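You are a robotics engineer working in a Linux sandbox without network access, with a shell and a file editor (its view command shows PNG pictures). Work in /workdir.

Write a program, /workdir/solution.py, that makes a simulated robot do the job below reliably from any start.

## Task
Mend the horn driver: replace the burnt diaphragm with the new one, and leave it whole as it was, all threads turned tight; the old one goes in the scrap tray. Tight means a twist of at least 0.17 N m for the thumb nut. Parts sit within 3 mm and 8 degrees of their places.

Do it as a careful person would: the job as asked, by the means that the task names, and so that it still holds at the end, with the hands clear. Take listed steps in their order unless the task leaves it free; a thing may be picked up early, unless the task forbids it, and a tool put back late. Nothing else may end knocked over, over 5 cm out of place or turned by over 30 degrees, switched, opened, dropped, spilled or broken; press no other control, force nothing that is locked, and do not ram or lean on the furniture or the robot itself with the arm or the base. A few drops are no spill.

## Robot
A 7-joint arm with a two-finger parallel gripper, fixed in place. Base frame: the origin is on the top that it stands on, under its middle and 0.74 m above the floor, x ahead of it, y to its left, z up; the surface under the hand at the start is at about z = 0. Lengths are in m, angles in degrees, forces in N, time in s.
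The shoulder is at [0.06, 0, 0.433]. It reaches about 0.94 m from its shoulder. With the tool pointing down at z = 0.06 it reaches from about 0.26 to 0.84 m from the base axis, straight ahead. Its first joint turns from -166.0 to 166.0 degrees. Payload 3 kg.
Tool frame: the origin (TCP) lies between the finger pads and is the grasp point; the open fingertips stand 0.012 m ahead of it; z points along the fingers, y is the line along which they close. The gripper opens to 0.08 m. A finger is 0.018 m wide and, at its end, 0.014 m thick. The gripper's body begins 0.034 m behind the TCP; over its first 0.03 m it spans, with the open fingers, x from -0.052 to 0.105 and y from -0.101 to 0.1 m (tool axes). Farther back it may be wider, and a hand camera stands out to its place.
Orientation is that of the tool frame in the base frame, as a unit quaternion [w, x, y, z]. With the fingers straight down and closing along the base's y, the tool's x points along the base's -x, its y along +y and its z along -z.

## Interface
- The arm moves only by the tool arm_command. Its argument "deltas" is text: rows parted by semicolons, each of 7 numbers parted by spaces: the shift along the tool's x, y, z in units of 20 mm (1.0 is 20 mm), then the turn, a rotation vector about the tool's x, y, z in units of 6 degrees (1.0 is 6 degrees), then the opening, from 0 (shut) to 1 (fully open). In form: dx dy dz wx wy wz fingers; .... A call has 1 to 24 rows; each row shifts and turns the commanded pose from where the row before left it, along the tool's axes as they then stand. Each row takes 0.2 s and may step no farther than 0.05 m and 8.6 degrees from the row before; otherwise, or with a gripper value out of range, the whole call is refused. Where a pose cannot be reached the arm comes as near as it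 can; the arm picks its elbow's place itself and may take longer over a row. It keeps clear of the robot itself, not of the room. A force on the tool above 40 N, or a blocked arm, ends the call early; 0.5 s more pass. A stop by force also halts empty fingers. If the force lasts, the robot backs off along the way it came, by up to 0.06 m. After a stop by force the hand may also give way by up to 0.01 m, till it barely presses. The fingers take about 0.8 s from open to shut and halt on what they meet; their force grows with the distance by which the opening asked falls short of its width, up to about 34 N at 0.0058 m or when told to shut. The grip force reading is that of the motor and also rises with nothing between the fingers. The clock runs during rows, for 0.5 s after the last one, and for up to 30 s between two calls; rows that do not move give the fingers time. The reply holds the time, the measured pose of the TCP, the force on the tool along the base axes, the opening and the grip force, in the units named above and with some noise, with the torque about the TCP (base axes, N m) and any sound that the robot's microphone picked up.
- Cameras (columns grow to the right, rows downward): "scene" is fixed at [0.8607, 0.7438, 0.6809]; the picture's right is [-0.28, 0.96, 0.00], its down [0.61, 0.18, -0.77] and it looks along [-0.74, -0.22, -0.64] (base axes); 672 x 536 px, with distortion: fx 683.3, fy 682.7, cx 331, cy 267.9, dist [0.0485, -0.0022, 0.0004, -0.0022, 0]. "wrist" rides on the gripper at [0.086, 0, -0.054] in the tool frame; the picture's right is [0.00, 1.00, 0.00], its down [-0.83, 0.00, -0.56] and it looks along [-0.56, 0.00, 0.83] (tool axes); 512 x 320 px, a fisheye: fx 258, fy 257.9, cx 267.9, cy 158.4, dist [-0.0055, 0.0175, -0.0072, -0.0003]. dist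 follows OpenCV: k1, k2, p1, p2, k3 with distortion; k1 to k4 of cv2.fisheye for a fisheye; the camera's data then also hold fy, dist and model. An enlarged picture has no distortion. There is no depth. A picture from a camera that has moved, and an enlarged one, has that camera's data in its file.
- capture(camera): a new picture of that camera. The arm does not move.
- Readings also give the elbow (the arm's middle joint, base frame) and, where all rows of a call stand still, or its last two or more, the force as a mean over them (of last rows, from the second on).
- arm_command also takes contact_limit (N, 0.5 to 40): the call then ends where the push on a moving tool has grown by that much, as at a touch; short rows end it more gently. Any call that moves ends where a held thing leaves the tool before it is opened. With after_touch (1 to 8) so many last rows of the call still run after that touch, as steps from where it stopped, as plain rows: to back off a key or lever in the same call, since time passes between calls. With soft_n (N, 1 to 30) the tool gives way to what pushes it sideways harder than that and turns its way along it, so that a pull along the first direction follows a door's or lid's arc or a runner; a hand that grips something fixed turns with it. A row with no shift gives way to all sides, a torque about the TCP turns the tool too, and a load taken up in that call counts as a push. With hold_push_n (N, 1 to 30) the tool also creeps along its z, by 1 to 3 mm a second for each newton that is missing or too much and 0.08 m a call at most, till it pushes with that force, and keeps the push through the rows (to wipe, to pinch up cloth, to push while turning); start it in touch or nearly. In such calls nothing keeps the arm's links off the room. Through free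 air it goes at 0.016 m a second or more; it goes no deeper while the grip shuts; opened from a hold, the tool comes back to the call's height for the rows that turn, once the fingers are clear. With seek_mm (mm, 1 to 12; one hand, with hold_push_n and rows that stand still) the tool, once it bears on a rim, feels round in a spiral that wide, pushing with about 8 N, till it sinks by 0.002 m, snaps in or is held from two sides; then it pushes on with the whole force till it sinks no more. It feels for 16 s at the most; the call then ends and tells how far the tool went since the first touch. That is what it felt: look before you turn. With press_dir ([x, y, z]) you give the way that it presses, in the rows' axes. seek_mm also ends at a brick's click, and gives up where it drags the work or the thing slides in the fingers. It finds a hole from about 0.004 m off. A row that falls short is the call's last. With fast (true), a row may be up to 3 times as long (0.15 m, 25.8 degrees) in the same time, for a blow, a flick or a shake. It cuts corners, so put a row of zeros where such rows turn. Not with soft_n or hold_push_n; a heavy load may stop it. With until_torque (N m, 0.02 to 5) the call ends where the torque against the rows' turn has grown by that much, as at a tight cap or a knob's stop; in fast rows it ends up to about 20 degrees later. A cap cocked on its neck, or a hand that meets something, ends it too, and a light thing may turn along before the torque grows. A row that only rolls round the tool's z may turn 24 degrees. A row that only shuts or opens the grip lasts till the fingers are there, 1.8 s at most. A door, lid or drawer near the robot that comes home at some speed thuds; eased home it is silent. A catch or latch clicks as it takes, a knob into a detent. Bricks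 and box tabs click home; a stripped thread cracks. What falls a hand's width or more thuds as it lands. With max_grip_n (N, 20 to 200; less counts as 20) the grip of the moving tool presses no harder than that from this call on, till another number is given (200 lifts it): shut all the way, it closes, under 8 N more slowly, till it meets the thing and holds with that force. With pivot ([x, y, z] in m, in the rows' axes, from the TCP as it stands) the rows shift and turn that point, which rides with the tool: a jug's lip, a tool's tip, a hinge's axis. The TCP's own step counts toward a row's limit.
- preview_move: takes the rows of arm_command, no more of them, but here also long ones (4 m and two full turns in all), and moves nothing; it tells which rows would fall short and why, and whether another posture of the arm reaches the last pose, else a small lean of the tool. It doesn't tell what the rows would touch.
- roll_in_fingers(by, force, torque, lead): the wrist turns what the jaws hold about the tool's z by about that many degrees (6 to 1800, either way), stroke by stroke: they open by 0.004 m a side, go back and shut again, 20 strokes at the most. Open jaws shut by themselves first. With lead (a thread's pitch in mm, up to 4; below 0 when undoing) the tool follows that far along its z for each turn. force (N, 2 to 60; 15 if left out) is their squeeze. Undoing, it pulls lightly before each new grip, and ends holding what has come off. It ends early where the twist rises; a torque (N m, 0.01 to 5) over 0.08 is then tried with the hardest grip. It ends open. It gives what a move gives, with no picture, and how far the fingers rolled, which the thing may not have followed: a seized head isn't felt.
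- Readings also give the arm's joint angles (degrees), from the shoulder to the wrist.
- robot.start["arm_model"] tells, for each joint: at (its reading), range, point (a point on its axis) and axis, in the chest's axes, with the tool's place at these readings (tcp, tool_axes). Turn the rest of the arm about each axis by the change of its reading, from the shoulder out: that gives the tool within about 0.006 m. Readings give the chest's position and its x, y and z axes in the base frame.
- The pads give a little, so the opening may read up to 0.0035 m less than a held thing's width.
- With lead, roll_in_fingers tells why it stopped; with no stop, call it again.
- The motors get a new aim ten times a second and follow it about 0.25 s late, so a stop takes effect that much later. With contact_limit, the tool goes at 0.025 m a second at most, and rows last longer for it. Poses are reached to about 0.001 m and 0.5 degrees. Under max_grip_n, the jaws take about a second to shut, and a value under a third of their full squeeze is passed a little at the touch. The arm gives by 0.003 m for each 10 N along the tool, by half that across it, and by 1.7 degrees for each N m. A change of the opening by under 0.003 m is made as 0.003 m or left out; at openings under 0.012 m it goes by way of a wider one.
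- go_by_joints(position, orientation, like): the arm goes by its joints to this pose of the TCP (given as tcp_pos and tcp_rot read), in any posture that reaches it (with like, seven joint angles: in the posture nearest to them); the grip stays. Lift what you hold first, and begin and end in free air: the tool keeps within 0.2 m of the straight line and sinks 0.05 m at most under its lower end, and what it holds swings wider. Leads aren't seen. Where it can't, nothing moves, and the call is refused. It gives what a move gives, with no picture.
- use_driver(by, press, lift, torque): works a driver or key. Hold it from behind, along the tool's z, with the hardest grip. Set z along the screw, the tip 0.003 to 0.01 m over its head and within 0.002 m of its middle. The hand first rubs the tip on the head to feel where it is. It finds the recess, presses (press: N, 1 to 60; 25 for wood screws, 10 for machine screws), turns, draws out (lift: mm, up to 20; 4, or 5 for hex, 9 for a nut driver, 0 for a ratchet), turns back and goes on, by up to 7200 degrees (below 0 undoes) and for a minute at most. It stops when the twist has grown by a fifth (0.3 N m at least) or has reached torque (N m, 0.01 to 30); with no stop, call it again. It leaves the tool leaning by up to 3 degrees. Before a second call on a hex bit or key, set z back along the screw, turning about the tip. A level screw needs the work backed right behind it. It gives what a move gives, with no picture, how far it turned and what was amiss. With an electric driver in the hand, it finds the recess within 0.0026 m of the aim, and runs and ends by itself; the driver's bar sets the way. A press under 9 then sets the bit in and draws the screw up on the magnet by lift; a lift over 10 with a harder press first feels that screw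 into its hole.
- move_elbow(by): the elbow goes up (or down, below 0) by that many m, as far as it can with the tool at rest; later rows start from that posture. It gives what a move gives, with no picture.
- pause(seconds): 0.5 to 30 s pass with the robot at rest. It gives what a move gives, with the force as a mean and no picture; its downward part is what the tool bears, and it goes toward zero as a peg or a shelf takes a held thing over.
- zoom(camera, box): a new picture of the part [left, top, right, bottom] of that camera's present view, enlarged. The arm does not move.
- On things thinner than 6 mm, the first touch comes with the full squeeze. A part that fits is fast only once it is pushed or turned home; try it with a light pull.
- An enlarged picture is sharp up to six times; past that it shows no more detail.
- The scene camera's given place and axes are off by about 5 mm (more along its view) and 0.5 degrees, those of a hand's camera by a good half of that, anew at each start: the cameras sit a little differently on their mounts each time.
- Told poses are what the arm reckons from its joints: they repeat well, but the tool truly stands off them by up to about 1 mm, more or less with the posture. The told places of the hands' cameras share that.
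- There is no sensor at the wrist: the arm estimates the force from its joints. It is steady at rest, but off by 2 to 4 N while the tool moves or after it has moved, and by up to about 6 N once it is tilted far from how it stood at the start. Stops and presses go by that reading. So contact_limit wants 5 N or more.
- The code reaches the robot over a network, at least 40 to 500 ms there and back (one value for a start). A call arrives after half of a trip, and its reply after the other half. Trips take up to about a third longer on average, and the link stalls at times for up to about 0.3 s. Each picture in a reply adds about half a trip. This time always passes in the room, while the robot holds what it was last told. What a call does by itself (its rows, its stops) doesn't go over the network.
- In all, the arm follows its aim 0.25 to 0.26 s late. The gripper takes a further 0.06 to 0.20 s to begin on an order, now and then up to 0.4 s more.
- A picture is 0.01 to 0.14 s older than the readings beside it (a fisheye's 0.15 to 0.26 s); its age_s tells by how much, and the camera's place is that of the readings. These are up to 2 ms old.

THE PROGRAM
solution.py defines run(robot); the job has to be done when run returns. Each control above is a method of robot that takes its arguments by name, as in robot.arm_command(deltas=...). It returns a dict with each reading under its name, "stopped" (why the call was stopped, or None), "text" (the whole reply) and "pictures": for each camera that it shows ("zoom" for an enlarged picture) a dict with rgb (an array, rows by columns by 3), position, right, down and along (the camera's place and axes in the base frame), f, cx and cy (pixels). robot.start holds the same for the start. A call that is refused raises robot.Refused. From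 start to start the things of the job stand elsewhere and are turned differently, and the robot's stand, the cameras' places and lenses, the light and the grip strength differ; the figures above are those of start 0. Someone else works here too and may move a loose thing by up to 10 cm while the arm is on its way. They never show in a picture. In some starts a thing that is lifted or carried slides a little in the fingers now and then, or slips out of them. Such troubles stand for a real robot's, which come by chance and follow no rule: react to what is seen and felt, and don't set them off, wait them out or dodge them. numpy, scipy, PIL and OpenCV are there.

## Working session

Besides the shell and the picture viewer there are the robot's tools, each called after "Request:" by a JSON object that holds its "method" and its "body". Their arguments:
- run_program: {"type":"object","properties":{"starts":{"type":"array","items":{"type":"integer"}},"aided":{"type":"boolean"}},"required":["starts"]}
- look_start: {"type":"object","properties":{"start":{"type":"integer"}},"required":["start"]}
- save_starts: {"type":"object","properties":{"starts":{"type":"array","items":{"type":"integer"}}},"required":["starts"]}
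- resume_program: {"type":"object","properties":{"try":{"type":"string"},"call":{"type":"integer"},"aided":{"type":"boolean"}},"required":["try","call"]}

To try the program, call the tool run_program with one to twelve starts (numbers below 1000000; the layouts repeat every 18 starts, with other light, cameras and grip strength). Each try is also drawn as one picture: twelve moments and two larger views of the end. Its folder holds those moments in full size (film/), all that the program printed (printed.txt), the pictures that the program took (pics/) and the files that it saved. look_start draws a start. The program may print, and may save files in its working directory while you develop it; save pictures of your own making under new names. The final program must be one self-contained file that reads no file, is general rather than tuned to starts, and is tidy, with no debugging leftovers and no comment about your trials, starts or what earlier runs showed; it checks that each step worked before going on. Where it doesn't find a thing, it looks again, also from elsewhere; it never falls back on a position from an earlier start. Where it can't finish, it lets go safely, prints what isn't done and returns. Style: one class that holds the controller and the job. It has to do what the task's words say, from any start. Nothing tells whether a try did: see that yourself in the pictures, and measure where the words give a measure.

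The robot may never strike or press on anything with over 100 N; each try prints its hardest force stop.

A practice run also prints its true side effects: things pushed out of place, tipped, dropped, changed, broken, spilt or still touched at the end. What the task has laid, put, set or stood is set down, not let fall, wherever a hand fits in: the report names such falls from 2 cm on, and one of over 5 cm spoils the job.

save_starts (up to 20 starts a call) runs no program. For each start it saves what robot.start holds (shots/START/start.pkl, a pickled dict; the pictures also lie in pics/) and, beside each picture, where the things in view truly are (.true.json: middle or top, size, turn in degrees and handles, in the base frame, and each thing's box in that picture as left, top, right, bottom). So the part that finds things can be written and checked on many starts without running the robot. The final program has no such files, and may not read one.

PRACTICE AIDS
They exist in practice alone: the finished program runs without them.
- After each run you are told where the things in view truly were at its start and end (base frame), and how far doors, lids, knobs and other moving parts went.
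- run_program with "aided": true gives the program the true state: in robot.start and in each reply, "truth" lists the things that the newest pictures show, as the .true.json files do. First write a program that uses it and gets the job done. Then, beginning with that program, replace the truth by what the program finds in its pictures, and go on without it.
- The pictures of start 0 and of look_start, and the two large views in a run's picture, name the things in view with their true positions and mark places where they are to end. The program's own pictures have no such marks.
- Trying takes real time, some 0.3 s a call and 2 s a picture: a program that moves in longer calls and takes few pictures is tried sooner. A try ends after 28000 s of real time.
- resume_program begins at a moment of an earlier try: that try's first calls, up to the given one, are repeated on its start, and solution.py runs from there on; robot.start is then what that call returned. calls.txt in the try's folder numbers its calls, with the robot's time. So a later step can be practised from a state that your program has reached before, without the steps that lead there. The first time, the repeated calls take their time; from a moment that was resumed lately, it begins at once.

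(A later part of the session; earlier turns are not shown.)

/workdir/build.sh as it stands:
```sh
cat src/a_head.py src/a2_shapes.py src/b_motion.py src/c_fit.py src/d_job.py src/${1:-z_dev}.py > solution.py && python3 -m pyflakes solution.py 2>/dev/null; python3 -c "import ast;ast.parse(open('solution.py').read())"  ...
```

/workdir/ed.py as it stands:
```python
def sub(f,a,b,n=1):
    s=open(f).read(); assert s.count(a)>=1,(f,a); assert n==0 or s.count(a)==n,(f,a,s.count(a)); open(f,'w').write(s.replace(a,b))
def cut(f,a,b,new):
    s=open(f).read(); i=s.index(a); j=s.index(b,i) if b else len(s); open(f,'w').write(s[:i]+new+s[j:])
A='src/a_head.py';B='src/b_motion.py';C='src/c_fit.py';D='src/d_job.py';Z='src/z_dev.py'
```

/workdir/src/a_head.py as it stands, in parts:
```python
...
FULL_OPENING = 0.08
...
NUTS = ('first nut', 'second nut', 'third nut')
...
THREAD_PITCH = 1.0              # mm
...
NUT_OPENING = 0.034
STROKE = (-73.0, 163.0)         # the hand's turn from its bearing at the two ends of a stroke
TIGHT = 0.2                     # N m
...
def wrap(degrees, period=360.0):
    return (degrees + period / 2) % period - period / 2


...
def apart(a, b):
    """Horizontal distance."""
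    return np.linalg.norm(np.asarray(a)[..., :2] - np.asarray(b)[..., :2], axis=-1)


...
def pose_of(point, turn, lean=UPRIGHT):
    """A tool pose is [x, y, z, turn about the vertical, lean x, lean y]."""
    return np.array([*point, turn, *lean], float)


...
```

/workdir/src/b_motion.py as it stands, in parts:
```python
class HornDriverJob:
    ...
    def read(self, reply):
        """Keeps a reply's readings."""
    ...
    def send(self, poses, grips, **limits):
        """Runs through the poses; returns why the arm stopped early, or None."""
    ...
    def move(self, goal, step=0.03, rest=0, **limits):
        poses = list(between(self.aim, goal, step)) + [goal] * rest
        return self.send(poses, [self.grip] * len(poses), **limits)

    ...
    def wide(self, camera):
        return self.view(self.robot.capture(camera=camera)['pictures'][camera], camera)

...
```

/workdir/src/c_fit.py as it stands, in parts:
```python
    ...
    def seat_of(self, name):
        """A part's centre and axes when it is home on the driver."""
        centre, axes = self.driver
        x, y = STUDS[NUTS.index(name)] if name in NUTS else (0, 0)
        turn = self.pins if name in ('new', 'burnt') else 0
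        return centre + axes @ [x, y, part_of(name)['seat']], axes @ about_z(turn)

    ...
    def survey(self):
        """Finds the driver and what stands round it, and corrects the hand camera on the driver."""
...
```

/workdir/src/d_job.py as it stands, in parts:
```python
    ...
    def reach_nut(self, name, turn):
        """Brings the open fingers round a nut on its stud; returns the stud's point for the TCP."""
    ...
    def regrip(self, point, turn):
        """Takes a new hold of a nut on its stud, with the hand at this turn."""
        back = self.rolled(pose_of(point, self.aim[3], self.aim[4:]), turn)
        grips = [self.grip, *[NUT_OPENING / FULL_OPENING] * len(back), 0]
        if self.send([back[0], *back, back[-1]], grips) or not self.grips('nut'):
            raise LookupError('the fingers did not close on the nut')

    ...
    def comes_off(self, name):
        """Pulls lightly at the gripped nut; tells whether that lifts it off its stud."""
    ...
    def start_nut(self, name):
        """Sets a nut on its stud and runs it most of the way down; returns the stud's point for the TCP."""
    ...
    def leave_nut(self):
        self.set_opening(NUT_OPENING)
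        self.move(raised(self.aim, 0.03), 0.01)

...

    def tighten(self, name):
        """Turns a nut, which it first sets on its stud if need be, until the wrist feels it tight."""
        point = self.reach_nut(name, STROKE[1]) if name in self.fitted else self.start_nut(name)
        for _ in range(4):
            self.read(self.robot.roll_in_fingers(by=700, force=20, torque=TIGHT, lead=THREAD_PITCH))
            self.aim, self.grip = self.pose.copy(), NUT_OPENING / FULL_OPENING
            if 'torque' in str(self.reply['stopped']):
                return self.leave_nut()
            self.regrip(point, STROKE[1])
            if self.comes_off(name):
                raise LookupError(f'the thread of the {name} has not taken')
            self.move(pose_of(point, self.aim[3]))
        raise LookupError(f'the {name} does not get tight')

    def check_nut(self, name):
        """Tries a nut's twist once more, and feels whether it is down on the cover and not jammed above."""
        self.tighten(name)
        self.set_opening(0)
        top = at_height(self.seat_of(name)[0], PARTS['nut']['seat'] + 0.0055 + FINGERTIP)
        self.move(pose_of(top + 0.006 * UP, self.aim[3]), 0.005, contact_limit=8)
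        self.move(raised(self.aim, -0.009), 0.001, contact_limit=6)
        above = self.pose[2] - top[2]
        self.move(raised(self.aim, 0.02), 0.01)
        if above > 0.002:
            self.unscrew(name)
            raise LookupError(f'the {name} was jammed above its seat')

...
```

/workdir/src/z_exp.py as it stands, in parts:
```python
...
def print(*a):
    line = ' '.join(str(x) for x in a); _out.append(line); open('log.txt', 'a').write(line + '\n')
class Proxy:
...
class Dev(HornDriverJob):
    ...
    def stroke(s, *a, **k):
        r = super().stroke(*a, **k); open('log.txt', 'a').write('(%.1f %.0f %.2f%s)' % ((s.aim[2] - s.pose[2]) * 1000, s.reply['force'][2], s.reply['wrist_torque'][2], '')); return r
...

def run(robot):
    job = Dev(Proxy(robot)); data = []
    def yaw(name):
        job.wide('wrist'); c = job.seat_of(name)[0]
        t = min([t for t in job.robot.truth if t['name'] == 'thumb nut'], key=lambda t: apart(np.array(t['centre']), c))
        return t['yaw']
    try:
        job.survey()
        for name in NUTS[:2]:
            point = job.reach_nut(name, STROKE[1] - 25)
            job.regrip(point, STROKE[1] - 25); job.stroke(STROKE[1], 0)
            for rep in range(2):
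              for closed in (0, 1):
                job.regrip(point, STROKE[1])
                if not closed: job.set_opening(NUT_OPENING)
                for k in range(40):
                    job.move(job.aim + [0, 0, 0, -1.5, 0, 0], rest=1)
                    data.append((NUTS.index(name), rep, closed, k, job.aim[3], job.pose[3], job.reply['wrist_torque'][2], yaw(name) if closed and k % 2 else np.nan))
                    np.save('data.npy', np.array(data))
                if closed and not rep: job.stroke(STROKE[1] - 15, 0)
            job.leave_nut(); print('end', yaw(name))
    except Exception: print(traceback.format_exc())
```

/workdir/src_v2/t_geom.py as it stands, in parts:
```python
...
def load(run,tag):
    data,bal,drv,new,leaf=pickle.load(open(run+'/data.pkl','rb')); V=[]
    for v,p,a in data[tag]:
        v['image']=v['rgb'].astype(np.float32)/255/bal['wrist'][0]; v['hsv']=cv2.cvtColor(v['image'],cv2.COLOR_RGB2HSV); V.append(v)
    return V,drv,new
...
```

```bash
cd /workdir && python3 - <<'EOF'
import numpy as np, cv2
np.set_printoptions(suppress=True,linewidth=220,precision=2)
for st,y0 in ((0,45),(7,-90)):
    d=np.load(f'runs/024_start{st}/data.npy')
    for n in (0,1):
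        for rep in (0,1):
            o=d[(d[:,0]==n)&(d[:,1]==rep)&(d[:,2]==0)]; c=d[(d[:,0]==n)&(d[:,1]==rep)&(d[:,2]==1)]
            print(st,n,rep,'open mean %.3f sd %.3f lag %.2f'%(o[:,6].mean(),o[:,6].std(),(o[:,5]-o[:,4]).mean()))
            print('   delta', (y0-c[1::2,7]).astype(int))
            print('   torque-open per 5', c[:,6].reshape(8,5).mean(1)-o[:,6].mean())
            print('   lag per 5', (c[:,5]-c[:,4]).reshape(8,5).mean(1)-(o[:,5]-o[:,4]).mean())
EOF
```

```text
0 0 0 open mean 0.026 sd 0.037 lag 0.03
   delta [-22 -19 -15 -13 -10  -7  -4  -1   2   4   6   7   8  10  12  14  16  17  19  21]
   torque-open per 5 [ 0.08 -0.01  0.04  0.2   0.1   0.13  0.22  0.35]
   lag per 5 [ 0.01 -0.06  0.06  0.07  0.02  0.41  0.47  0.56]
0 0 1 open mean 0.051 sd 0.064 lag 0.06
   delta [-16 -13 -10  -7  -4  -1   2   5   8  10  13  14  15  16  16  16  17  18  19  21]
   torque-open per 5 [0.04 0.01 0.12 0.27 0.3  0.23 0.3  0.27]
   lag per 5 [-0.08 -0.13  0.06  0.26  0.35  0.34  0.35  0.5 ]
0 1 0 open mean 0.079 sd 0.055 lag 0.02
   delta [-22 -19 -16 -13 -11  -8  -5  -2   1   3   5   8  10  12  14  15  17  19  20  21]
   torque-open per 5 [ 0.1   0.06 -0.05 -0.14 -0.01  0.11  0.24  0.26]
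   lag per 5 [-0.09  0.04  0.03  0.04  0.28  0.35  0.67  0.62]
0 1 1 open mean 0.067 sd 0.064 lag 0.01
   delta [-11  -8  -5  -1   2   4   7  10  12  14  15  16  16  16  17  17  18  19  20  21]
   torque-open per 5 [-0.03 -0.05  0.04  0.03  0.14  0.08  0.15  0.15]
   lag per 5 [0.04 0.06 0.29 0.4  0.48 0.33 0.56 0.49]
7 0 0 open mean 0.066 sd 0.062 lag 0.09
   delta [-21 -18 -15 -13  -9  -6  -3   0   3   6   9  12  14  17  18  18  19  19  19  19]
   torque-open per 5 [ 0.06  0.02 -0.07  0.02  0.19  0.19  0.21  0.11]
   lag per 5 [-0.02  0.05  0.05  0.21  0.31  0.36  0.37  0.16]
7 0 1 open mean 0.061 sd 0.068 lag 0.06
   delta [-22 -19 -15 -12  -9  -6  -3   0   3   6   9  12  15  17  18  19  20  20  20  20]
   torque-open per 5 [ 0.07 -0.03  0.05  0.14  0.15  0.31  0.3   0.08]
   lag per 5 [-0.    0.02  0.07  0.24  0.42  0.4   0.37  0.16]
7 1 0 open mean 0.089 sd 0.062 lag 0.08
   delta [-22 -18 -16 -13  -9  -6  -4  -1   2   5   8  10  12  12  12  13  13  14  16  17]
   torque-open per 5 [-0.04 -0.06  0.    0.06  0.14  0.14  0.08  0.28]
   lag per 5 [-0.    0.02  0.    0.11  0.28  0.27  0.22  0.45]
7 1 1 open mean 0.094 sd 0.064 lag 0.03
   delta [-21 -18 -15 -12  -9  -6  -3   0   3   6   8  11  12  12  13  13  13  14  16  17]
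   torque-open per 5 [-0.02  0.01  0.01  0.07  0.13  0.13  0.06  0.29]
   lag per 5 [ 0.09  0.15 -0.04  0.21  0.33  0.3   0.2   0.54]
```

```bash
cd /workdir && python3 - <<'EOF'
s=open('src/z_dev.py').read()
i=s.index("def run(robot):")
open('src/z_exp.py','w').write(s[:i]+'''
def run(robot):
    job = Dev(Proxy(robot))
    def yaw(name):
        job.wide('wrist'); c = job.seat_of(name)[0]
        t = min([t for t in job.robot.truth if t['name'] == 'thumb nut'], key=lambda t: apart(np.array(t['centre']), c))
        return t['yaw']
    def twist(by, step):
        poses = [job.aim - [0, 0, 0, a, 0, 0] for a in np.arange(step, by + 0.1, step)]
        job.send(poses, [0] * len(poses))
    try:
        job.survey()
        for name in NUTS:
            point = job.reach_nut(name, STROKE[1] - 40); y0 = yaw(name)
            for by, step in ((236, 23.6), (96, 8), (72, 3)):
                job.regrip(point, STROKE[1] - 60); job.stroke(STROKE[1], 0)
                job.regrip(point, STROKE[1])
                job.read(job.robot.roll_in_fingers(by=400, force=20, torque=0.2, lead=1.0)); job.aim, job.grip = job.pose.copy(), NUT_OPENING / FULL_OPENING
                out = [wrap(y0 - yaw(name))]
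                for k in range(2):
                    job.regrip(point, STROKE[1]); twist(by, step); out.append(wrap(y0 - yaw(name)))
                print('RES', name, by, step, out, job.reply['grip_force'])
            job.leave_nut()
    except Exception: print(traceback.format_exc())
''')
EOF
sh build.sh z_exp
```

```text
1461 solution.py
```

Request:
{"method": "run_program", "body": {"starts": [0,7,1], "aided": true}}

```text
start 0: the program ran to its end; ended at 435 s after 162 calls; force stops 0; side effects: none; picture: runs/025_start0/film.png
truly, at the start (base frame, m): new diaphragm middle [0.026, 0.519, 0.017], turned -152.0 degrees; driver cover middle [0.155, 0.552, 0.063], turned 45.0 degrees; thumb nut middle [0.123, 0.584, 0.073], turned 45.0 degrees; thumb nut middle [0.144, 0.507, 0.073], turned 45.0 degrees; thumb nut middle [0.2, 0.563, 0.073], turned 45.0 degrees; scrap top [0.354, 0.778, 0.004], turned 41.0 degrees; cork rest middle [0.032, 0.47, 0.009], turned 44.0 degrees; driver magnet middle [0.156, 0.552, 0.033], turned 45.0 degrees; driver leaflet middle [0.013, 0.764, 0.133], turned 50.0 degrees
truly, at the end (base frame, m): new diaphragm middle [0.026, 0.519, 0.017], turned -152.0 degrees; driver cover middle [0.156, 0.551, 0.063], turned 43.0 degrees; thumb nut middle [0.124, 0.584, 0.072], turned 19.0 degrees; thumb nut middle [0.143, 0.507, 0.072], turned 21.0 degrees; thumb nut middle [0.201, 0.561, 0.072], turned 19.0 degrees; scrap top [0.354, 0.778, 0.004], turned 41.0 degrees; driver magnet middle [0.156, 0.551, 0.033], turned 43.0 degrees; cork rest middle [0.032, 0.47, 0.009], turned 44.0 degrees; driver leaflet middle [0.013, 0.764, 0.133], turned 50.0 degrees; scrap tray middle [0.354, 0.778, 0.014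], turned 41.0 degrees

start 7: the program ran to its end; ended at 387 s after 156 calls; force stops 0; side effects: none; picture: runs/025_start7/film.png
truly, at the start (base frame, m): new diaphragm middle [0.239, 0.752, 0.007], turned -69.0 degrees; driver cover middle [0.28, 0.5, 0.063], turned -90.0 degrees; thumb nut middle [0.326, 0.5, 0.073], turned -90.0 degrees; thumb nut middle [0.257, 0.54, 0.073], turned -90.0 degrees; thumb nut middle [0.257, 0.46, 0.073], turned -90.0 degrees; scrap top [0.3, 0.2, 0.004], turned -94.0 degrees; driver magnet middle [0.28, 0.5, 0.033], turned -90.0 degrees; cork rest middle [0.208, 0.669, 0.009], turned -49.0 degrees
truly, at the end (base frame, m): new diaphragm middle [0.239, 0.752, 0.007], turned -69.0 degrees; driver cover middle [0.28, 0.5, 0.063], turned -91.0 degrees; thumb nut middle [0.326, 0.5, 0.072], turned -114.0 degrees; thumb nut middle [0.257, 0.54, 0.072], turned -114.0 degrees; thumb nut middle [0.257, 0.46, 0.072], turned -113.0 degrees; scrap top [0.3, 0.2, 0.004], turned -94.0 degrees; driver magnet middle [0.28, 0.5, 0.033], turned -91.0 degrees; driver leaflet middle [0.555, 0.511, 0.133], turned -106.0 degrees; cork rest middle [0.208, 0.669, 0.009], turned -49.0 degrees; scrap tray middle [0.3, 0.2, 0.014], turned -94.0 degrees

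start 1: the program ran to its end; ended at 370 s after 157 calls; force stops 0; side effects: none; picture: runs/025_start1/film.png
truly, at the start (base frame, m): new diaphragm middle [0.228, 0.715, 0.007], turned -153.0 degrees; driver cover middle [0.28, 0.6, 0.063], turned -90.0 degrees; thumb nut middle [0.326, 0.6, 0.073], turned -90.0 degrees; thumb nut middle [0.257, 0.64, 0.073], turned -90.0 degrees; thumb nut middle [0.257, 0.56, 0.073], turned -90.0 degrees; scrap top [0.3, 0.3, 0.004], turned -94.0 degrees; scrap tray middle [0.3, 0.3, 0.014], turned -94.0 degrees; driver magnet middle [0.28, 0.6, 0.033], turned -90.0 degrees; driver leaflet middle [0.551, 0.644, 0.133], turned -105.0 degrees
truly, at the end (base frame, m): new diaphragm middle [0.228, 0.715, 0.007], turned -153.0 degrees; driver cover middle [0.28, 0.6, 0.063], turned -91.0 degrees; thumb nut middle [0.326, 0.6, 0.072], turned -115.0 degrees; thumb nut middle [0.257, 0.64, 0.072], turned -113.0 degrees; thumb nut middle [0.257, 0.56, 0.072], turned -113.0 degrees; scrap top [0.3, 0.3, 0.004], turned -94.0 degrees; driver magnet middle [0.28, 0.6, 0.033], turned -91.0 degrees; driver leaflet middle [0.551, 0.644, 0.133], turned -105.0 degrees; cork rest middle [0.27, 0.83, 0.009], turned -82.0 degrees; scrap tray middle [0.3, 0.3, 0.014], turned -94.0 degrees
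```

```bash
cd /workdir; grep -o "RES.*" runs/025_start*/log.txt; grep -h "sound\|Trace" runs/025_start*/log.txt
```

```text
runs/025_start0/log.txt:RES first nut 236 23.6 [16.0, 26.0, 27.0] 34.2
runs/025_start0/log.txt:RES first nut 96 8 [13.0, 23.0, 24.0] 33.6
runs/025_start0/log.txt:RES first nut 72 3 [10.0, 23.0, 25.0] 33.5
runs/025_start0/log.txt:RES second nut 236 23.6 [15.0, 25.0, 27.0] 34.1
runs/025_start0/log.txt:RES second nut 96 8 [7.0, 23.0, 24.0] 33.6
runs/025_start0/log.txt:RES second nut 72 3 [8.0, 21.0, 23.0] 34.2
runs/025_start0/log.txt:RES third nut 236 23.6 [16.0, 26.0, 28.0] 34.2
runs/025_start0/log.txt:RES third nut 96 8 [14.0, 23.0, 24.0] 34.4
runs/025_start0/log.txt:RES third nut 72 3 [8.0, 23.0, 25.0] 34.3
runs/025_start1/log.txt:RES first nut 236 23.6 [14.0, 25.0, 26.0] 42.6
runs/025_start1/log.txt:RES first nut 96 8 [8.0, 23.0, 24.0] 41.4
runs/025_start1/log.txt:RES first nut 72 3 [8.0, 21.0, 23.0] 41.9
runs/025_start1/log.txt:RES second nut 236 23.6 [13.0, 26.0, 27.0] 41.5
runs/025_start1/log.txt:RES second nut 96 8 [4.0, 23.0, 24.0] 41.8
runs/025_start1/log.txt:RES second nut 72 3 [7.0, 21.0, 23.0] 42.0
runs/025_start1/log.txt:RES third nut 236 23.6 [15.0, 26.0, 27.0] 41.9
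runs/025_start1/log.txt:RES third nut 96 8 [13.0, 24.0, 25.0] 41.9
runs/025_start1/log.txt:RES third nut 72 3 [6.0, 23.0, 25.0] 42.1
runs/025_start7/log.txt:RES first nut 236 23.6 [12.0, 25.0, 26.0] 44.3
runs/025_start7/log.txt:RES first nut 96 8 [5.0, 22.0, 24.0] 44.0
runs/025_start7/log.txt:RES first nut 72 3 [7.0, 22.0, 24.0] 44.2
runs/025_start7/log.txt:RES second nut 236 23.6 [13.0, 25.0, 26.0] 43.7
runs/025_start7/log.txt:RES second nut 96 8 [8.0, 22.0, 23.0] 43.5
runs/025_start7/log.txt:RES second nut 72 3 [7.0, 22.0, 23.0] 44.0
runs/025_start7/log.txt:RES third nut 236 23.6 [9.0, 26.0, 27.0] 44.4
runs/025_start7/log.txt:RES third nut 96 8 [10.0, 24.0, 25.0] 43.7
runs/025_start7/log.txt:RES third nut 72 3 [11.0, 23.0, 24.0] 43.6
```

```bash
cd /workdir && python3 - <<'EOF'
from ed import *
cut(D,"    def tighten(self, name):","    def check_nut(self",'''    def tighten(self, name):
        """Turns a nut, which it first sets on its stud if need be, until it is tight.

        The wrist feels the twist only roughly, so each stop is followed by a firm turn in which
        the fingers slip round the head; the nut is tight once the wrist stops again at once.
        """
        point = self.reach_nut(name, STROKE[1]) if name in self.fitted else self.start_nut(name)
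        for _ in range(7):
            rolling = self.robot.roll_in_fingers(by=500, force=20, torque=TIGHT, lead=THREAD_PITCH)
            self.read(rolling)
            self.aim, self.grip = self.pose.copy(), NUT_OPENING / FULL_OPENING
            self.regrip(point, STROKE[1])
            if 'torque' in str(rolling['stopped']):
                self.move(pose_of(point, self.aim[3] - 96))
                if rolling['fingers rolled'] < 45:
                    return self.leave_nut()
            elif self.comes_off(name):
                raise LookupError(f'the thread of the {name} has not taken')
            self.regrip(point, STROKE[1])
        raise LookupError(f'the {name} does not get tight')

''')
EOF
sh build.sh
```

```text
1449 solution.py
```

Request:
{"method": "run_program", "body": {"starts": [0,6,8,9,10,11,12,13], "aided": true}}

```text
start 0: the program ran to its end; ended at 1272 s after 526 calls; force stops 0; side effects: none; picture: runs/026_start0/film.png
truly, at the start (base frame, m): new diaphragm middle [0.026, 0.519, 0.017], turned -152.0 degrees; driver cover middle [0.155, 0.552, 0.063], turned 45.0 degrees; thumb nut middle [0.123, 0.584, 0.073], turned 45.0 degrees; thumb nut middle [0.144, 0.507, 0.073], turned 45.0 degrees; thumb nut middle [0.2, 0.563, 0.073], turned 45.0 degrees; scrap top [0.354, 0.778, 0.004], turned 41.0 degrees; cork rest middle [0.032, 0.47, 0.009], turned 44.0 degrees; driver magnet middle [0.156, 0.552, 0.033], turned 45.0 degrees; driver leaflet middle [0.013, 0.764, 0.133], turned 50.0 degrees
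truly, at the end (base frame, m): driver cover middle [0.155, 0.552, 0.063], turned 48.0 degrees; thumb nut middle [0.121, 0.582, 0.072], turned -118.0 degrees; thumb nut middle [0.145, 0.506, 0.072], turned -65.0 degrees; thumb nut middle [0.199, 0.565, 0.072], turned -116.0 degrees; burnt diaphragm middle [0.348, 0.773, 0.011], turned -51.0 degrees; scrap top [0.352, 0.777, 0.004], turned 41.0 degrees; driver magnet middle [0.155, 0.551, 0.033], turned 48.0 degrees; cork rest middle [0.032, 0.47, 0.009], turned 44.0 degrees; driver leaflet middle [0.013, 0.764, 0.133], turned 50.0 degrees; scrap tray middle [0.352, 0.777, 0.014], turned 41.0 degrees
The driver is mended.

start 6: the program ran to its end; ended at 1144 s after 539 calls; force stops 1, the hardest at 40 N; side effects: none; picture: runs/026_start6/film.png
truly, at the start (base frame, m): new diaphragm middle [0.794, 0.262, 0.007], turned -69.0 degrees; driver cover middle [0.65, 0.169, 0.063], turned 180.0 degrees; thumb nut middle [0.65, 0.124, 0.073], turned 180.0 degrees; thumb nut middle [0.69, 0.193, 0.073], turned 180.0 degrees; thumb nut middle [0.61, 0.193, 0.073], turned 180.0 degrees; scrap top [0.35, 0.15, 0.004], turned 176.0 degrees; driver magnet middle [0.65, 0.17, 0.033], turned 180.0 degrees; scrap tray middle [0.35, 0.15, 0.014], turned 176.0 degrees
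truly, at the end (base frame, m): driver cover middle [0.649, 0.169, 0.063], turned -179.0 degrees; thumb nut middle [0.648, 0.123, 0.072], turned 16.0 degrees; thumb nut middle [0.687, 0.193, 0.072], turned 77.0 degrees; thumb nut middle [0.607, 0.192, 0.072], turned 82.0 degrees; burnt diaphragm middle [0.35, 0.15, 0.011], turned -162.0 degrees; scrap top [0.35, 0.15, 0.004], turned 176.0 degrees; driver magnet middle [0.648, 0.169, 0.033], turned -180.0 degrees; driver leaflet middle [0.699, -0.074, 0.133], turned 172.0 degrees; cork rest middle [0.877, 0.27, 0.009], turned -141.0 degrees; scrap tray middle [0.35, 0.15, 0.014], turned 176.0 degrees
The driver is mended.

start 8: the program ran to its end; ended at 1246 s after 496 calls; force stops 0; side effects: none; picture: runs/026_start8/film.png
truly, at the start (base frame, m): new diaphragm middle [0.552, 0.465, 0.007], turned 39.0 degrees; driver cover middle [0.41, 0.509, 0.063], turned -135.0 degrees; thumb nut middle [0.443, 0.477, 0.073], turned -135.0 degrees; thumb nut middle [0.422, 0.554, 0.073], turned -135.0 degrees; thumb nut middle [0.366, 0.497, 0.073], turned -135.0 degrees; scrap top [0.212, 0.283, 0.004], turned -139.0 degrees; driver leaflet middle [0.657, 0.331, 0.133], turned -141.0 degrees; driver magnet middle [0.41, 0.509, 0.033], turned -135.0 degrees; scrap tray middle [0.212, 0.283, 0.014], turned -139.0 degrees
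truly, at the end (base frame, m): driver cover middle [0.41, 0.509, 0.063], turned -135.0 degrees; thumb nut middle [0.442, 0.476, 0.072], turned 132.0 degrees; thumb nut middle [0.422, 0.553, 0.072], turned 135.0 degrees; thumb nut middle [0.365, 0.497, 0.072], turned 120.0 degrees; burnt diaphragm middle [0.211, 0.284, 0.011], turned -163.0 degrees; scrap top [0.212, 0.283, 0.004], turned -139.0 degrees; driver magnet middle [0.41, 0.509, 0.033], turned -135.0 degrees; driver leaflet middle [0.657, 0.331, 0.133], turned -141.0 degrees; cork rest middle [0.566, 0.679, 0.009], turned -127.0 degrees; scrap tray middle [0.212, 0.283, 0.014], turned -139.0 degrees
The driver is mended.

start 9: the program ran to its end; ended at 1160 s after 556 calls; force stops 0; side effects: none; picture: runs/026_start9/film.png
truly, at the start (base frame, m): new diaphragm middle [0.396, 0.216, 0.013], turned -78.0 degrees; driver cover middle [0.509, 0.269, 0.063], turned 45.0 degrees; thumb nut middle [0.477, 0.301, 0.073], turned 45.0 degrees; thumb nut middle [0.497, 0.224, 0.073], turned 45.0 degrees; thumb nut middle [0.554, 0.28, 0.073], turned 45.0 degrees; scrap top [0.707, 0.495, 0.004], turned 41.0 degrees; driver leaflet middle [0.294, 0.481, 0.133], turned 41.0 degrees; cork rest middle [0.328, 0.201, 0.009], turned 51.0 degrees; driver magnet middle [0.509, 0.269, 0.033], turned 45.0 degrees
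truly, at the end (base frame, m): driver cover middle [0.51, 0.27, 0.063], turned 45.0 degrees; thumb nut middle [0.477, 0.301, 0.072], turned 93.0 degrees; thumb nut middle [0.498, 0.224, 0.072], turned -54.0 degrees; thumb nut middle [0.554, 0.28, 0.072], turned -46.0 degrees; burnt diaphragm middle [0.701, 0.488, 0.011], turned 35.0 degrees; scrap top [0.707, 0.494, 0.004], turned 41.0 degrees; driver magnet middle [0.51, 0.268, 0.033], turned 45.0 degrees; cork rest middle [0.328, 0.201, 0.009], turned 51.0 degrees; scrap tray middle [0.707, 0.494, 0.014], turned 41.0 degrees; driver leaflet middle [0.294, 0.481, 0.133], turned 41.0 degrees
The driver is mended.

start 10: the program ran to its end; ended at 1306 s after 564 calls; force stops 0; side effects: none; picture: runs/026_start10/film.png
truly, at the start (base frame, m): new diaphragm middle [0.789, 0.062, 0.013], turned 176.0 degrees; driver cover middle [0.55, 0.119, 0.063], turned 180.0 degrees; thumb nut middle [0.55, 0.074, 0.073], turned 180.0 degrees; thumb nut middle [0.59, 0.143, 0.073], turned 180.0 degrees; thumb nut middle [0.51, 0.143, 0.073], turned 180.0 degrees; scrap top [0.25, 0.1, 0.004], turned 176.0 degrees; driver leaflet middle [0.434, -0.144, 0.133], turned -170.0 degrees; driver magnet middle [0.55, 0.12, 0.033], turned 180.0 degrees; scrap tray middle [0.25, 0.1, 0.014], turned 176.0 degrees; cork rest middle [0.745, 0.023, 0.009], turned -157.0 degrees
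truly, at the end (base frame, m): driver cover middle [0.55, 0.119, 0.063], turned 179.0 degrees; thumb nut middle [0.549, 0.074, 0.072], turned 85.0 degrees; thumb nut middle [0.59, 0.142, 0.072], turned -179.0 degrees; thumb nut middle [0.51, 0.143, 0.072], turned 87.0 degrees; burnt diaphragm middle [0.247, 0.1, 0.011], turned 129.0 degrees; scrap top [0.25, 0.1, 0.004], turned 176.0 degrees; driver magnet middle [0.55, 0.12, 0.033], turned 179.0 degrees; driver leaflet middle [0.434, -0.144, 0.133], turned -170.0 degrees; cork rest middle [0.745, 0.023, 0.009], turned -157.0 degrees; scrap tray middle [0.25, 0.1, 0.014], turned 176.0 degrees
the arm fell short of its goal; trying again
the fingers did not close on the burnt; trying again
The driver is mended.

start 11: the program ran to its end; ended at 1104 s after 506 calls; force stops 0; side effects: none; picture: runs/026_start11/film.png
truly, at the start (base frame, m): new diaphragm middle [0.175, 0.749, 0.007], turned -156.0 degrees; driver cover middle [0.281, 0.5, 0.063], turned -90.0 degrees; thumb nut middle [0.326, 0.5, 0.073], turned -90.0 degrees; thumb nut middle [0.257, 0.54, 0.073], turned -90.0 degrees; thumb nut middle [0.257, 0.46, 0.073], turned -90.0 degrees; scrap top [0.3, 0.2, 0.004], turned -94.0 degrees; driver leaflet middle [0.555, 0.517, 0.133], turned -99.0 degrees; driver magnet middle [0.28, 0.5, 0.033], turned -90.0 degrees; scrap tray middle [0.3, 0.2, 0.014], turned -94.0 degrees
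truly, at the end (base frame, m): driver cover middle [0.281, 0.499, 0.063], turned -91.0 degrees; thumb nut middle [0.327, 0.498, 0.072], turned -157.0 degrees; thumb nut middle [0.259, 0.54, 0.072], turned -173.0 degrees; thumb nut middle [0.257, 0.46, 0.072], turned 174.0 degrees; burnt diaphragm middle [0.295, 0.2, 0.011], turned -115.0 degrees; scrap top [0.3, 0.2, 0.004], turned -94.0 degrees; driver magnet middle [0.281, 0.499, 0.033], turned -92.0 degrees; driver leaflet middle [0.555, 0.517, 0.133], turned -99.0 degrees; cork rest middle [0.27, 0.73, 0.009], turned -82.0 degrees; scrap tray middle [0.3, 0.2, 0.014], turned -94.0 degrees
The driver is mended.

start 12: the program ran to its end; ended at 1513 s after 803 calls; force stops 0; side effects: none; picture: runs/026_start12/film.png
truly, at the start (base frame, m): new diaphragm middle [0.105, 0.757, 0.013], turned 5.0 degrees; driver cover middle [0.281, 0.6, 0.063], turned -90.0 degrees; thumb nut middle [0.326, 0.6, 0.073], turned -90.0 degrees; thumb nut middle [0.257, 0.64, 0.073], turned -90.0 degrees; thumb nut middle [0.257, 0.56, 0.073], turned -90.0 degrees; scrap top [0.3, 0.3, 0.004], turned -94.0 degrees; driver magnet middle [0.28, 0.6, 0.033], turned -90.0 degrees; cork rest middle [0.14, 0.804, 0.009], turned -55.0 degrees
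truly, at the end (base frame, m): driver cover middle [0.284, 0.596, 0.063], turned -88.0 degrees; thumb nut middle [0.328, 0.598, 0.072], turned 128.0 degrees; thumb nut middle [0.258, 0.636, 0.072], turned 177.0 degrees; thumb nut middle [0.261, 0.556, 0.072], turned -8.0 degrees; burnt diaphragm middle [0.301, 0.299, 0.011], turned -69.0 degrees; scrap top [0.3, 0.3, 0.004], turned -94.0 degrees; driver magnet middle [0.282, 0.596, 0.033], turned -88.0 degrees; driver leaflet middle [0.562, 0.602, 0.133], turned -88.0 degrees; cork rest middle [0.14, 0.804, 0.009], turned -55.0 degrees; scrap tray middle [0.3, 0.3, 0.014], turned -94.0 degrees
the second nut slipped out of the fingers; trying again
the second nut does not go home; trying again
the second nut does not go home; trying again
the second nut slipped out of the fingers; trying again
the second nut slipped out of the fingers; trying again
The driver is mended.

start 13: the program ran to its end; ended at 1124 s after 594 calls; force stops 0; side effects: none; picture: runs/026_start13/film.png
truly, at the start (base frame, m): new diaphragm middle [0.825, 0.157, 0.011], turned 131.0 degrees; driver cover middle [0.65, 0.169, 0.063], turned 180.0 degrees; thumb nut middle [0.65, 0.124, 0.073], turned 180.0 degrees; thumb nut middle [0.69, 0.193, 0.073], turned 180.0 degrees; thumb nut middle [0.61, 0.193, 0.073], turned 180.0 degrees; scrap top [0.35, 0.15, 0.004], turned 176.0 degrees; driver magnet middle [0.65, 0.17, 0.033], turned 180.0 degrees; driver leaflet middle [0.582, -0.105, 0.133], turned 172.0 degrees; scrap tray middle [0.35, 0.15, 0.014], turned 176.0 degrees; cork rest middle [0.787, 0.1, 0.009], turned 178.0 degrees
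truly, at the end (base frame, m): driver cover middle [0.648, 0.167, 0.063], turned -179.0 degrees; thumb nut middle [0.648, 0.122, 0.072], turned 75.0 degrees; thumb nut middle [0.688, 0.191, 0.072], turned 75.0 degrees; thumb nut middle [0.608, 0.191, 0.072], turned 7.0 degrees; burnt diaphragm middle [0.35, 0.151, 0.011], turned -152.0 degrees; scrap top [0.35, 0.15, 0.004], turned 176.0 degrees; driver magnet middle [0.648, 0.168, 0.033], turned 180.0 degrees; cork rest middle [0.787, 0.1, 0.009], turned 178.0 degrees; driver leaflet middle [0.582, -0.105, 0.133], turned 172.0 degrees; scrap tray middle [0.35, 0.15, 0.014], turned 176.0 degrees
The driver is mended.
```

```bash
cd /workdir; grep -n -B6 -A6 "40 N\|force on" runs/026_start6/log.txt | cut -c1-200; echo ------; grep -B8 -A22 "fell short" runs/026_start10/log.txt | cut -c1-200
```

```text
50-[249 478s] lower new [649.4 172.6  64.6] turn-az 75 lean [-10.5  -0.7] above 6.5 miss [ 0.8 -0.1 -0.1]
51-[253 481s] driver [649.3 170.3   0. ] yaw -58.8 tilt 0.0 sup 0.86 pins 60 true [649. 170.  33.] yaw -179.0 tilt 0
52-[254 481s] held new [0.7 0.2 7.3] lean [  0.4 -10.5] yaw 89.9 sup 0.98 open 0.0513
53-[258 488s] lower new [650.1 172.3  64.7] turn-az 75 lean [-10.4  -0.7] above 6.4 miss [-0.5  0.3 -0. ]
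54-[262 492s] driver [649.3 170.8   0. ] yaw -58.8 tilt 0.0 sup 0.85 pins 60 true [649. 170.  33.] yaw -179.0 tilt 0
55-[263 492s] held new [0.3 0.2 7.4] lean [  0.4 -10.6] yaw 89.9 sup 0.98 open 0.0513
56:   ! 271 arm_command stopped in row 11: the force on the tool passed its limit at 40 N (the F [0.4, -0.7, 0.1]
57-[271 503s] lower new [648.7 172.4  64.9] turn-az 75 lean [-10.5  -0.7] above 1.9 miss [ 0.4 -0.   0.1]
58-[276 508s] driver [649.2 170.7   0. ] yaw -58.7 tilt 0.0 sup 0.94 pins 60 true [649. 170.  33.] yaw -179.0 tilt 0
59-[276 508s] == step put_on cover
60-[279 509s] driver [649.3 170.5   0. ] yaw -58.8 tilt 0.0 sup 0.93 pins 60 true [649. 170.  33.] yaw -179.0 tilt 0
61-[282 513s] shows cover [447.3 365.   13. ] yaw -56.4 tilt 0.0 sup 0.88 true [448. 364.  11.] yaw -177.0 tilt 0
62-[283 513s] grasp cover [447.3 365.   19.5] turn-az 50 lean [ 0. -0.] gap 30.1
------
[172 380s] == step scrap_burnt
[175 385s] tray True (array([248., 101.,   4.]), 175)
[178 389s] driver [549.6 120.7   0. ] yaw -59.8 tilt 0.0 sup 0.93 pins 0.0 true [550. 120.  33.] yaw -180.0 tilt 0
[179 389s] grasp burnt [549.6 120.7  65.7] turn-az 76 lean [ 0. -0.] gap 1.4
[189 402s] take burnt precheck 0.99 open 0.0511 grip 43.8 F [1.3, 0.6, 1.4]
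[192 406s] held burnt [-0.   0.3  7.3] lean [-0.1 -0.2] yaw -173.1 sup 0.87 open 0.0511
[197 420s] lower burnt [258.   99.5  19.8] turn-az 11 lean [-0.1  0.2] above 3.9 miss [-0.4 -0.1 -0.1]
[200 423s] shows burnt [256.9  99.8  12.5] yaw -135.1 tilt 0.0 sup 0.87 true [257.  99.  11.] yaw 128.0 tilt 0
the arm fell short of its goal; trying again
[207 431s] tray True (array([250.,  97.,   4.]), 177)
   elbow [92.5, 27.9, -48.9, 160.9, 54.0, 33.3, -52.4] -> [62.2, 17.6, -26.4, 163.8, 28.3, 23.1, -34.7] None
[211 435s] shows burnt [257.   98.8  12.5] yaw -135.1 tilt 0.0 sup 0.85 true [257.  99.  11.] yaw 128.0 tilt 0
[212 435s] grasp burnt [257.   98.8  20.5] turn-az 18 lean [ 0. -0.] gap 9.3
the fingers did not close on the burnt; trying again
[225 454s] tray True (array([250.,  99.,   4.]), 176)
[228 456s] shows burnt [256.9  98.7  12.5] yaw -135.0 tilt 0.0 sup 0.79 true [257.  99.  11.] yaw 128.0 tilt 0
[229 456s] grasp burnt [256.9  98.7  20.5] turn-az 18 lean [ 0. -0.] gap 10.7
[235 468s] take burnt precheck 0.96 open 0.0511 grip 43.8 F [0.4, -0.8, 1.0]
[238 472s] held burnt [0.3 0.2 6.6] lean [0.  0.3] yaw 167.1 sup 0.83 open 0.0511
[242 480s] lower burnt [250.9  98.9  19.7] turn-az 20 lean [0. 8.] above 1.7 miss [ 0.2 -0.5  0.3]
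[245 484s] shows burnt [246.8 100.4  12.5] yaw -147.8 tilt 0.0 sup 0.87 true [247. 100.  11.] yaw 129.0 tilt 0
[248 487s] tray True (array([250.,  98.,   4.]), 176)
[248 487s] == step put_on new
[257 498s] loose new [788.6  62.5  14.8] yaw -3.7 tilt 22.0 sup 0.98 true [789.  62.  13.] yaw 176.0 tilt 22
[259 498s] grasp new [789.6  62.7  22.8] turn-az 23 lean [-1.5  7. ] gap 7.9
[267 515s] take new precheck 0.97 open 0.0507 grip 44.1 F [-0.4, -0.4, -0.6]
[270 519s] held new [0.3 0.3 8.1] lean [-0.1 15.2] yaw -31.0 sup 0.98 open 0.0507
[277 532s] lower new [379.  282.9  16.4] turn-az -20 lean [  5.6 -14.1] above 0.2 miss [-0.1 -0.  -0. ]
[280 536s] shows new [381.3 284.2   8.5] yaw -8.4 tilt 0.0 sup 1.00 true [382. 283.   7.] yaw 172.0 tilt 0
[283 538s] shows new [381.4 283.4   8.5] yaw -8.4 tilt 0.0 sup 0.99 true [382. 283.   7.] yaw 172.0 tilt 0
[284 538s] grasp new [381.4 283.4  16.5] turn-az -20 lean [ 0. -0.] gap 20.0
```

```bash
cd /workdir && grep -v elbow runs/026_start12/log.txt | sed -n '/tighten second nut/,/tighten third nut/p' | cut -c1-170
```

```text
[322 643s] == step tighten second nut
[325 646s] shows second nut [240.5 443.7  25.5] yaw 4.0 tilt 0.0 sup 0.91 true [240. 444.  16.] yaw 114.0 tilt 0
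[326 646s] grasp second nut [240.5 443.7  26. ] turn-az 56 lean [ 0. -0.] gap 20.4
[334 658s] take second nut precheck 0.86 open 0.0248 grip 38.9 F [-2.7, -0.4, 1.5]
[337 662s] held second nut [ 0.8 -0.4 -0.4] lean [0.2 0.8] yaw -119.8 sup 0.85 open 0.0248
   sound 340 thud
   ! 340 arm_command stopped in row 10: the held thing left the tool; the commanded pose is F [-1.0, -0.9, -0.9]
the second nut slipped out of the fingers; trying again
[349 673s] loose nut [254.9 494.5  25.7] yaw 52.8 tilt 1.1 sup 0.87 true [255. 495.  16.] yaw 146.0 tilt 0
[351 673s] grasp second nut [254.9 494.5  26.2] turn-az -16 lean [ 3.1 -3.7] gap 11.2
[357 686s] take second nut precheck 0.82 open 0.0244 grip 38.9 F [0.2, 0.0, 2.6]
[360 690s] held second nut [ 1.1 -0.3 -0.2] lean [0.4 4.9] yaw -0.2 sup 0.89 open 0.0244
[365 698s] driver [281.3 599.6   0. ] yaw 31.2 tilt 0.0 sup 0.64 pins 60 true [280. 600.  33.] yaw -89.0 tilt 0
[366 698s] held second nut [ 2.6  0.  -1.1] lean [0.6 4.8] yaw -0.2 sup 0.89 open 0.0244
[374 709s] lower second nut [256.1 555.6  87.1] turn-az 163 lean [0. 0.] above 3.8 miss [-0.   0.5  0.2]
[378 712s] driver [281.3 599.5   0. ] yaw 31.3 tilt 0.0 sup 0.65 pins 60 true [280. 600.  33.] yaw -89.0 tilt 0
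[379 712s] held second nut [ 2.2  0.4 -1. ] lean [0.7 4.9] yaw -0.2 sup 0.88 open 0.0244
[384 720s] lower second nut [256.  556.1  87.2] turn-az 163 lean [0. 0.] above 3.7 miss [0.1 0.2 0.2]
[388 724s] driver [281.2 599.6   0. ] yaw 31.3 tilt 0.0 sup 0.65 pins 60 true [280. 600.  33.] yaw -89.0 tilt 0
[389 724s] held second nut [ 2.9  0.2 -1.4] lean [0.8 4.7] yaw -0.2 sup 0.92 open 0.0244
[393 730s] lower second nut [256.5 555.6  86.9] turn-az 163 lean [0. 0.] above 4.0 miss [-0.3  0.5 -0.1]
[397 734s] driver [281.3 599.5   0. ] yaw 31.3 tilt 0.0 sup 0.64 pins 60 true [280. 600.  33.] yaw -89.0 tilt 0
[398 734s] held second nut [ 2.2  0.2 -0.9] lean [0.9 4.8] yaw -0.2 sup 0.90 open 0.0244
[406 745s] lower second nut [255.4 556.1  87.3] turn-az 163 lean [0. 0.] above 2.4 miss [-0.3  0.7 -0. ]
[410 749s] driver [281.2 599.6   0. ] yaw 31.5 tilt 0.0 sup 0.65 pins 60 true [280. 600.  33.] yaw -89.0 tilt 0
[411 749s] held second nut [ 2.8  0.  -0.6] lean [0.8 6.3] yaw -0.2 sup 0.93 open 0.0241
the second nut does not go home; trying again
[417 760s] lower second nut [137.3 673.6  25.2] turn-az 120 lean [-1.7  6.2] above 1.0 miss [ 0.3  1.1 -0.1]
[420 763s] shows second nut [138.  674.7  25.5] yaw -157.2 tilt 0.0 sup 0.82 true [139. 675.  16.] yaw -59.0 tilt 0
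[423 765s] shows second nut [138.8 674.9  25.5] yaw -157.2 tilt 0.0 sup 0.87 true [139. 675.  16.] yaw -59.0 tilt 0
[424 765s] grasp second nut [138.8 674.9  26. ] turn-az 119 lean [ 0. -0.] gap 18.1
[430 774s] take second nut precheck 0.82 open 0.0238 grip 39.1 F [-1.0, -1.0, 1.2]
[433 778s] held second nut [ 2.1 -0.  -0.3] lean [0.1 0.6] yaw -0.0 sup 0.87 open 0.0238
[437 782s] driver [281.1 599.4   0. ] yaw 31.6 tilt 0.0 sup 0.65 pins 60 true [280. 600.  33.] yaw -89.0 tilt 0
[438 782s] held second nut [1.8 0.1 2.7] lean [0.2 0.8] yaw -0.0 sup 0.96 open 0.0238
[442 788s] lower second nut [257.8 557.3  91. ] turn-az 163 lean [0. 0.] above 3.1 miss [0.2 0.1 0. ]
[446 792s] driver [281.3 599.4   0. ] yaw 31.4 tilt 0.0 sup 0.64 pins 60 true [280. 600.  33.] yaw -89.0 tilt 0
[447 792s] held second nut [2.1 0.2 4.8] lean [0.3 0.6] yaw -0.0 sup 0.84 open 0.0238
[455 803s] lower second nut [257.6 557.2  93.1] turn-az 163 lean [0. 0.] above 3.4 miss [ 0.3 -0.1 -0.1]
[459 807s] driver [281.1 599.4   0. ] yaw 31.6 tilt 0.0 sup 0.65 pins 60 true [280. 600.  33.] yaw -89.0 tilt 0
[460 807s] held second nut [2.  0.3 4.6] lean [0.3 0.6] yaw -0.0 sup 0.83 open 0.0238
[465 814s] lower second nut [258.2 557.3  92.9] turn-az 163 lean [0. 0.] above 3.5 miss [-0.3  0.1  0.2]
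[469 818s] driver [281.2 599.4   0. ] yaw 31.7 tilt 0.0 sup 0.65 pins 60 true [280. 600.  33.] yaw -89.0 tilt 0
[470 818s] held second nut [2.3 0.2 4.8] lean [0.4 0.6] yaw -0.0 sup 0.84 open 0.0238
[475 825s] lower second nut [256.8 557.1  93.1] turn-az 163 lean [0. 0.] above 2.8 miss [-0.3  0.7 -0. ]
[479 829s] driver [281.  598.8   0. ] yaw 32.1 tilt 0.0 sup 0.65 pins 60 true [280. 599.  33.] yaw -89.0 tilt 0
[480 829s] held second nut [2.3 0.1 6.6] lean [0.5 0.7] yaw -0.0 sup 0.86 open 0.0238
[485 837s] lower second nut [257.7 557.   94.9] turn-az 163 lean [0. 0.] above 2.3 miss [-0.6  0.5 -0. ]
[489 841s] driver [281.  598.1   0. ] yaw 32.5 tilt 0.0 sup 0.63 pins 60 true [280. 598.  33.] yaw -88.0 tilt 0
[490 841s] held second nut [2.2 0.1 7.6] lean [0.5 0.6] yaw -0.0 sup 0.86 open 0.0238
[496 849s] lower second nut [258.  554.8  95.9] turn-az 163 lean [0. 0.] above 3.7 miss [-0.7  1.  -0.1]
the second nut does not go home; trying again
[501 858s] lower second nut [137.8 672.4  33.1] turn-az 120 lean [0.2 0.8] above 7.1 miss [0.8 0.7 0.1]
[504 861s] shows second nut [140.1 673.8  25.5] yaw -156.7 tilt 0.0 sup 0.87 true [140. 674.  16.] yaw -56.0 tilt 0
[507 863s] shows second nut [139.9 674.   25.5] yaw -156.7 tilt 0.0 sup 0.82 true [140. 674.  16.] yaw -56.0 tilt 0
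[508 863s] grasp second nut [139.9 674.   26. ] turn-az 120 lean [ 0. -0.] gap 16.1
[516 875s] take second nut precheck 0.81 open 0.0244 grip 38.9 F [-1.6, -0.5, 2.1]
[519 879s] held second nut [ 0.7 -0.1 -0.7] lean [0.2 0.4] yaw 0.3 sup 0.87 open 0.0244
   sound 522 thud
   ! 522 arm_command stopped in row 6: the held thing left the tool; the commanded pose is  F [0.2, -1.0, 2.2]
the second nut slipped out of the fingers; trying again
[533 892s] loose nut [229.3 677.7   5.4] yaw -98.4 tilt 178.6 sup 0.82 true [229. 678.  16.] yaw -98.0 tilt 179
[535 892s] grasp second nut [228.1 678.4  15.2] turn-az 76 lean [-18.3 -33.9] gap 1.3
[542 917s] take second nut precheck 0.65 open 0.0238 grip 38.6 F [-1.4, 0.4, 2.2]
[545 921s] held second nut [-3.4  0.1  7.6] lean [ -1.2 140.1] yaw 105.8 sup 0.78 open 0.0238
[551 933s] lower second nut [ 96.9 614.4  18.7] turn-az 120 lean [-12.   20.8] above 0.4 miss [-0.3  0.1 -0.1]
[554 936s] shows second nut [ 98.7 609.8  25.5] yaw -53.5 tilt 0.0 sup 0.19 true [109. 624.  11.] yaw -64.0 tilt 73
[563 945s] loose nut [100.4 618.6  13.9] yaw -57.8 tilt 73.4 sup 0.88 true [109. 624.  11.] yaw -64.0 tilt 73
[565 945s] grasp second nut [ 98.  617.2  17.4] turn-az 125 lean [ 18.9 -33.4] gap 14.2
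[574 965s] take second nut precheck 0.80 open 0.0238 grip 38.7 F [-1.9, -0.3, -0.3]
[577 968s] held second nut [5.8 0.1 0.6] lean [-0.2 30.7] yaw 94.4 sup 0.81 open 0.0238
[585 981s] lower second nut [ 87.2 609.3  29. ] turn-az 120 lean [-13.8  26.6] above 1.0 miss [ 0.  -0.6 -0.1]
[588 984s] shows second nut [ 86.2 607.8  25.5] yaw -58.0 tilt 0.0 sup 0.66 true [ 87. 608.  16.] yaw -75.0 tilt 0
[591 987s] shows second nut [ 87.7 608.3  25.5] yaw -58.0 tilt 0.0 sup 0.84 true [ 87. 608.  16.] yaw -75.0 tilt 0
[592 987s] grasp second nut [ 87.7 608.3  26. ] turn-az 120 lean [ 0. -0.] gap 30.0
[598 996s] take second nut precheck 0.88 open 0.0248 grip 39.0 F [-2.3, -0.1, 1.3]
[601 1000s] held second nut [ 0.8  0.2 -1.3] lean [0.2 0.4] yaw 94.7 sup 0.90 open 0.0248
   sound 604 thud
   ! 604 arm_command stopped in row 6: the held thing left the tool; the commanded pose is  F [0.8, -1.7, 0.2]
the second nut slipped out of the fingers; trying again
[615 1011s] loose nut [120.5 608.5  25.9] yaw -47.8 tilt 1.5 sup 0.95 true [120. 609.  16.] yaw -70.0 tilt 0
[617 1011s] grasp second nut [120.5 608.5  26.4] turn-az 58 lean [-0.2 -1.4] gap 17.7
[627 1028s] take second nut precheck 0.90 open 0.0238 grip 39.1 F [-2.5, 0.6, 2.6]
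[630 1032s] held second nut [ 0.1 -0.3  0.4] lean [-0.2 -0.7] yaw 170.0 sup 0.87 open 0.0238
[634 1037s] driver [280.6 597.6   0. ] yaw 33.3 tilt 0.0 sup 0.64 pins 60 true [280. 598.  33.] yaw -87.0 tilt 0
[635 1037s] held second nut [ 1.2  0.3 -0.8] lean [ 0.1 -0.7] yaw 170.0 sup 0.97 open 0.0238
[643 1048s] lower second nut [259.1 556.   87.5] turn-az 163 lean [0. 0.] above 3.9 miss [ 0.5 -0.9 -0.3]
[647 1051s] driver [280.8 597.5   0. ] yaw 33.3 tilt 0.0 sup 0.63 pins 60 true [280. 598.  33.] yaw -87.0 tilt 0
[648 1051s] held second nut [ 1.   0.3 -0.4] lean [ 0.3 -0.8] yaw 170.0 sup 0.95 open 0.0238
[653 1059s] lower second nut [259.3 556.1  87.9] turn-az 163 lean [0. 0.] above 1.8 miss [-0.1  0.5 -0.2]
(-0.4 0 -0.25)(-0.8 2 -0.09)(-0.9 5 -0.27)(0.0 1 -0.21)(0.4 0 -0.16)(0.3 -0 -0.21)(0.7 -0 -0.16)(0.0 2 -0.24)   ! 670 roll_in_fingers the twist at the wrist rose to the t
   rolled 269.0
   ! 674 roll_in_fingers the twist at the wrist rose to the torque asked for F [-1.7, 0.5, 0.0]
   rolled 63.0
   ! 678 roll_in_fingers the twist at the wrist rose to the torque asked for F [-0.6, 0.1, 0.8]
   rolled 2.0
[682 1187s] == step tighten third nut
```

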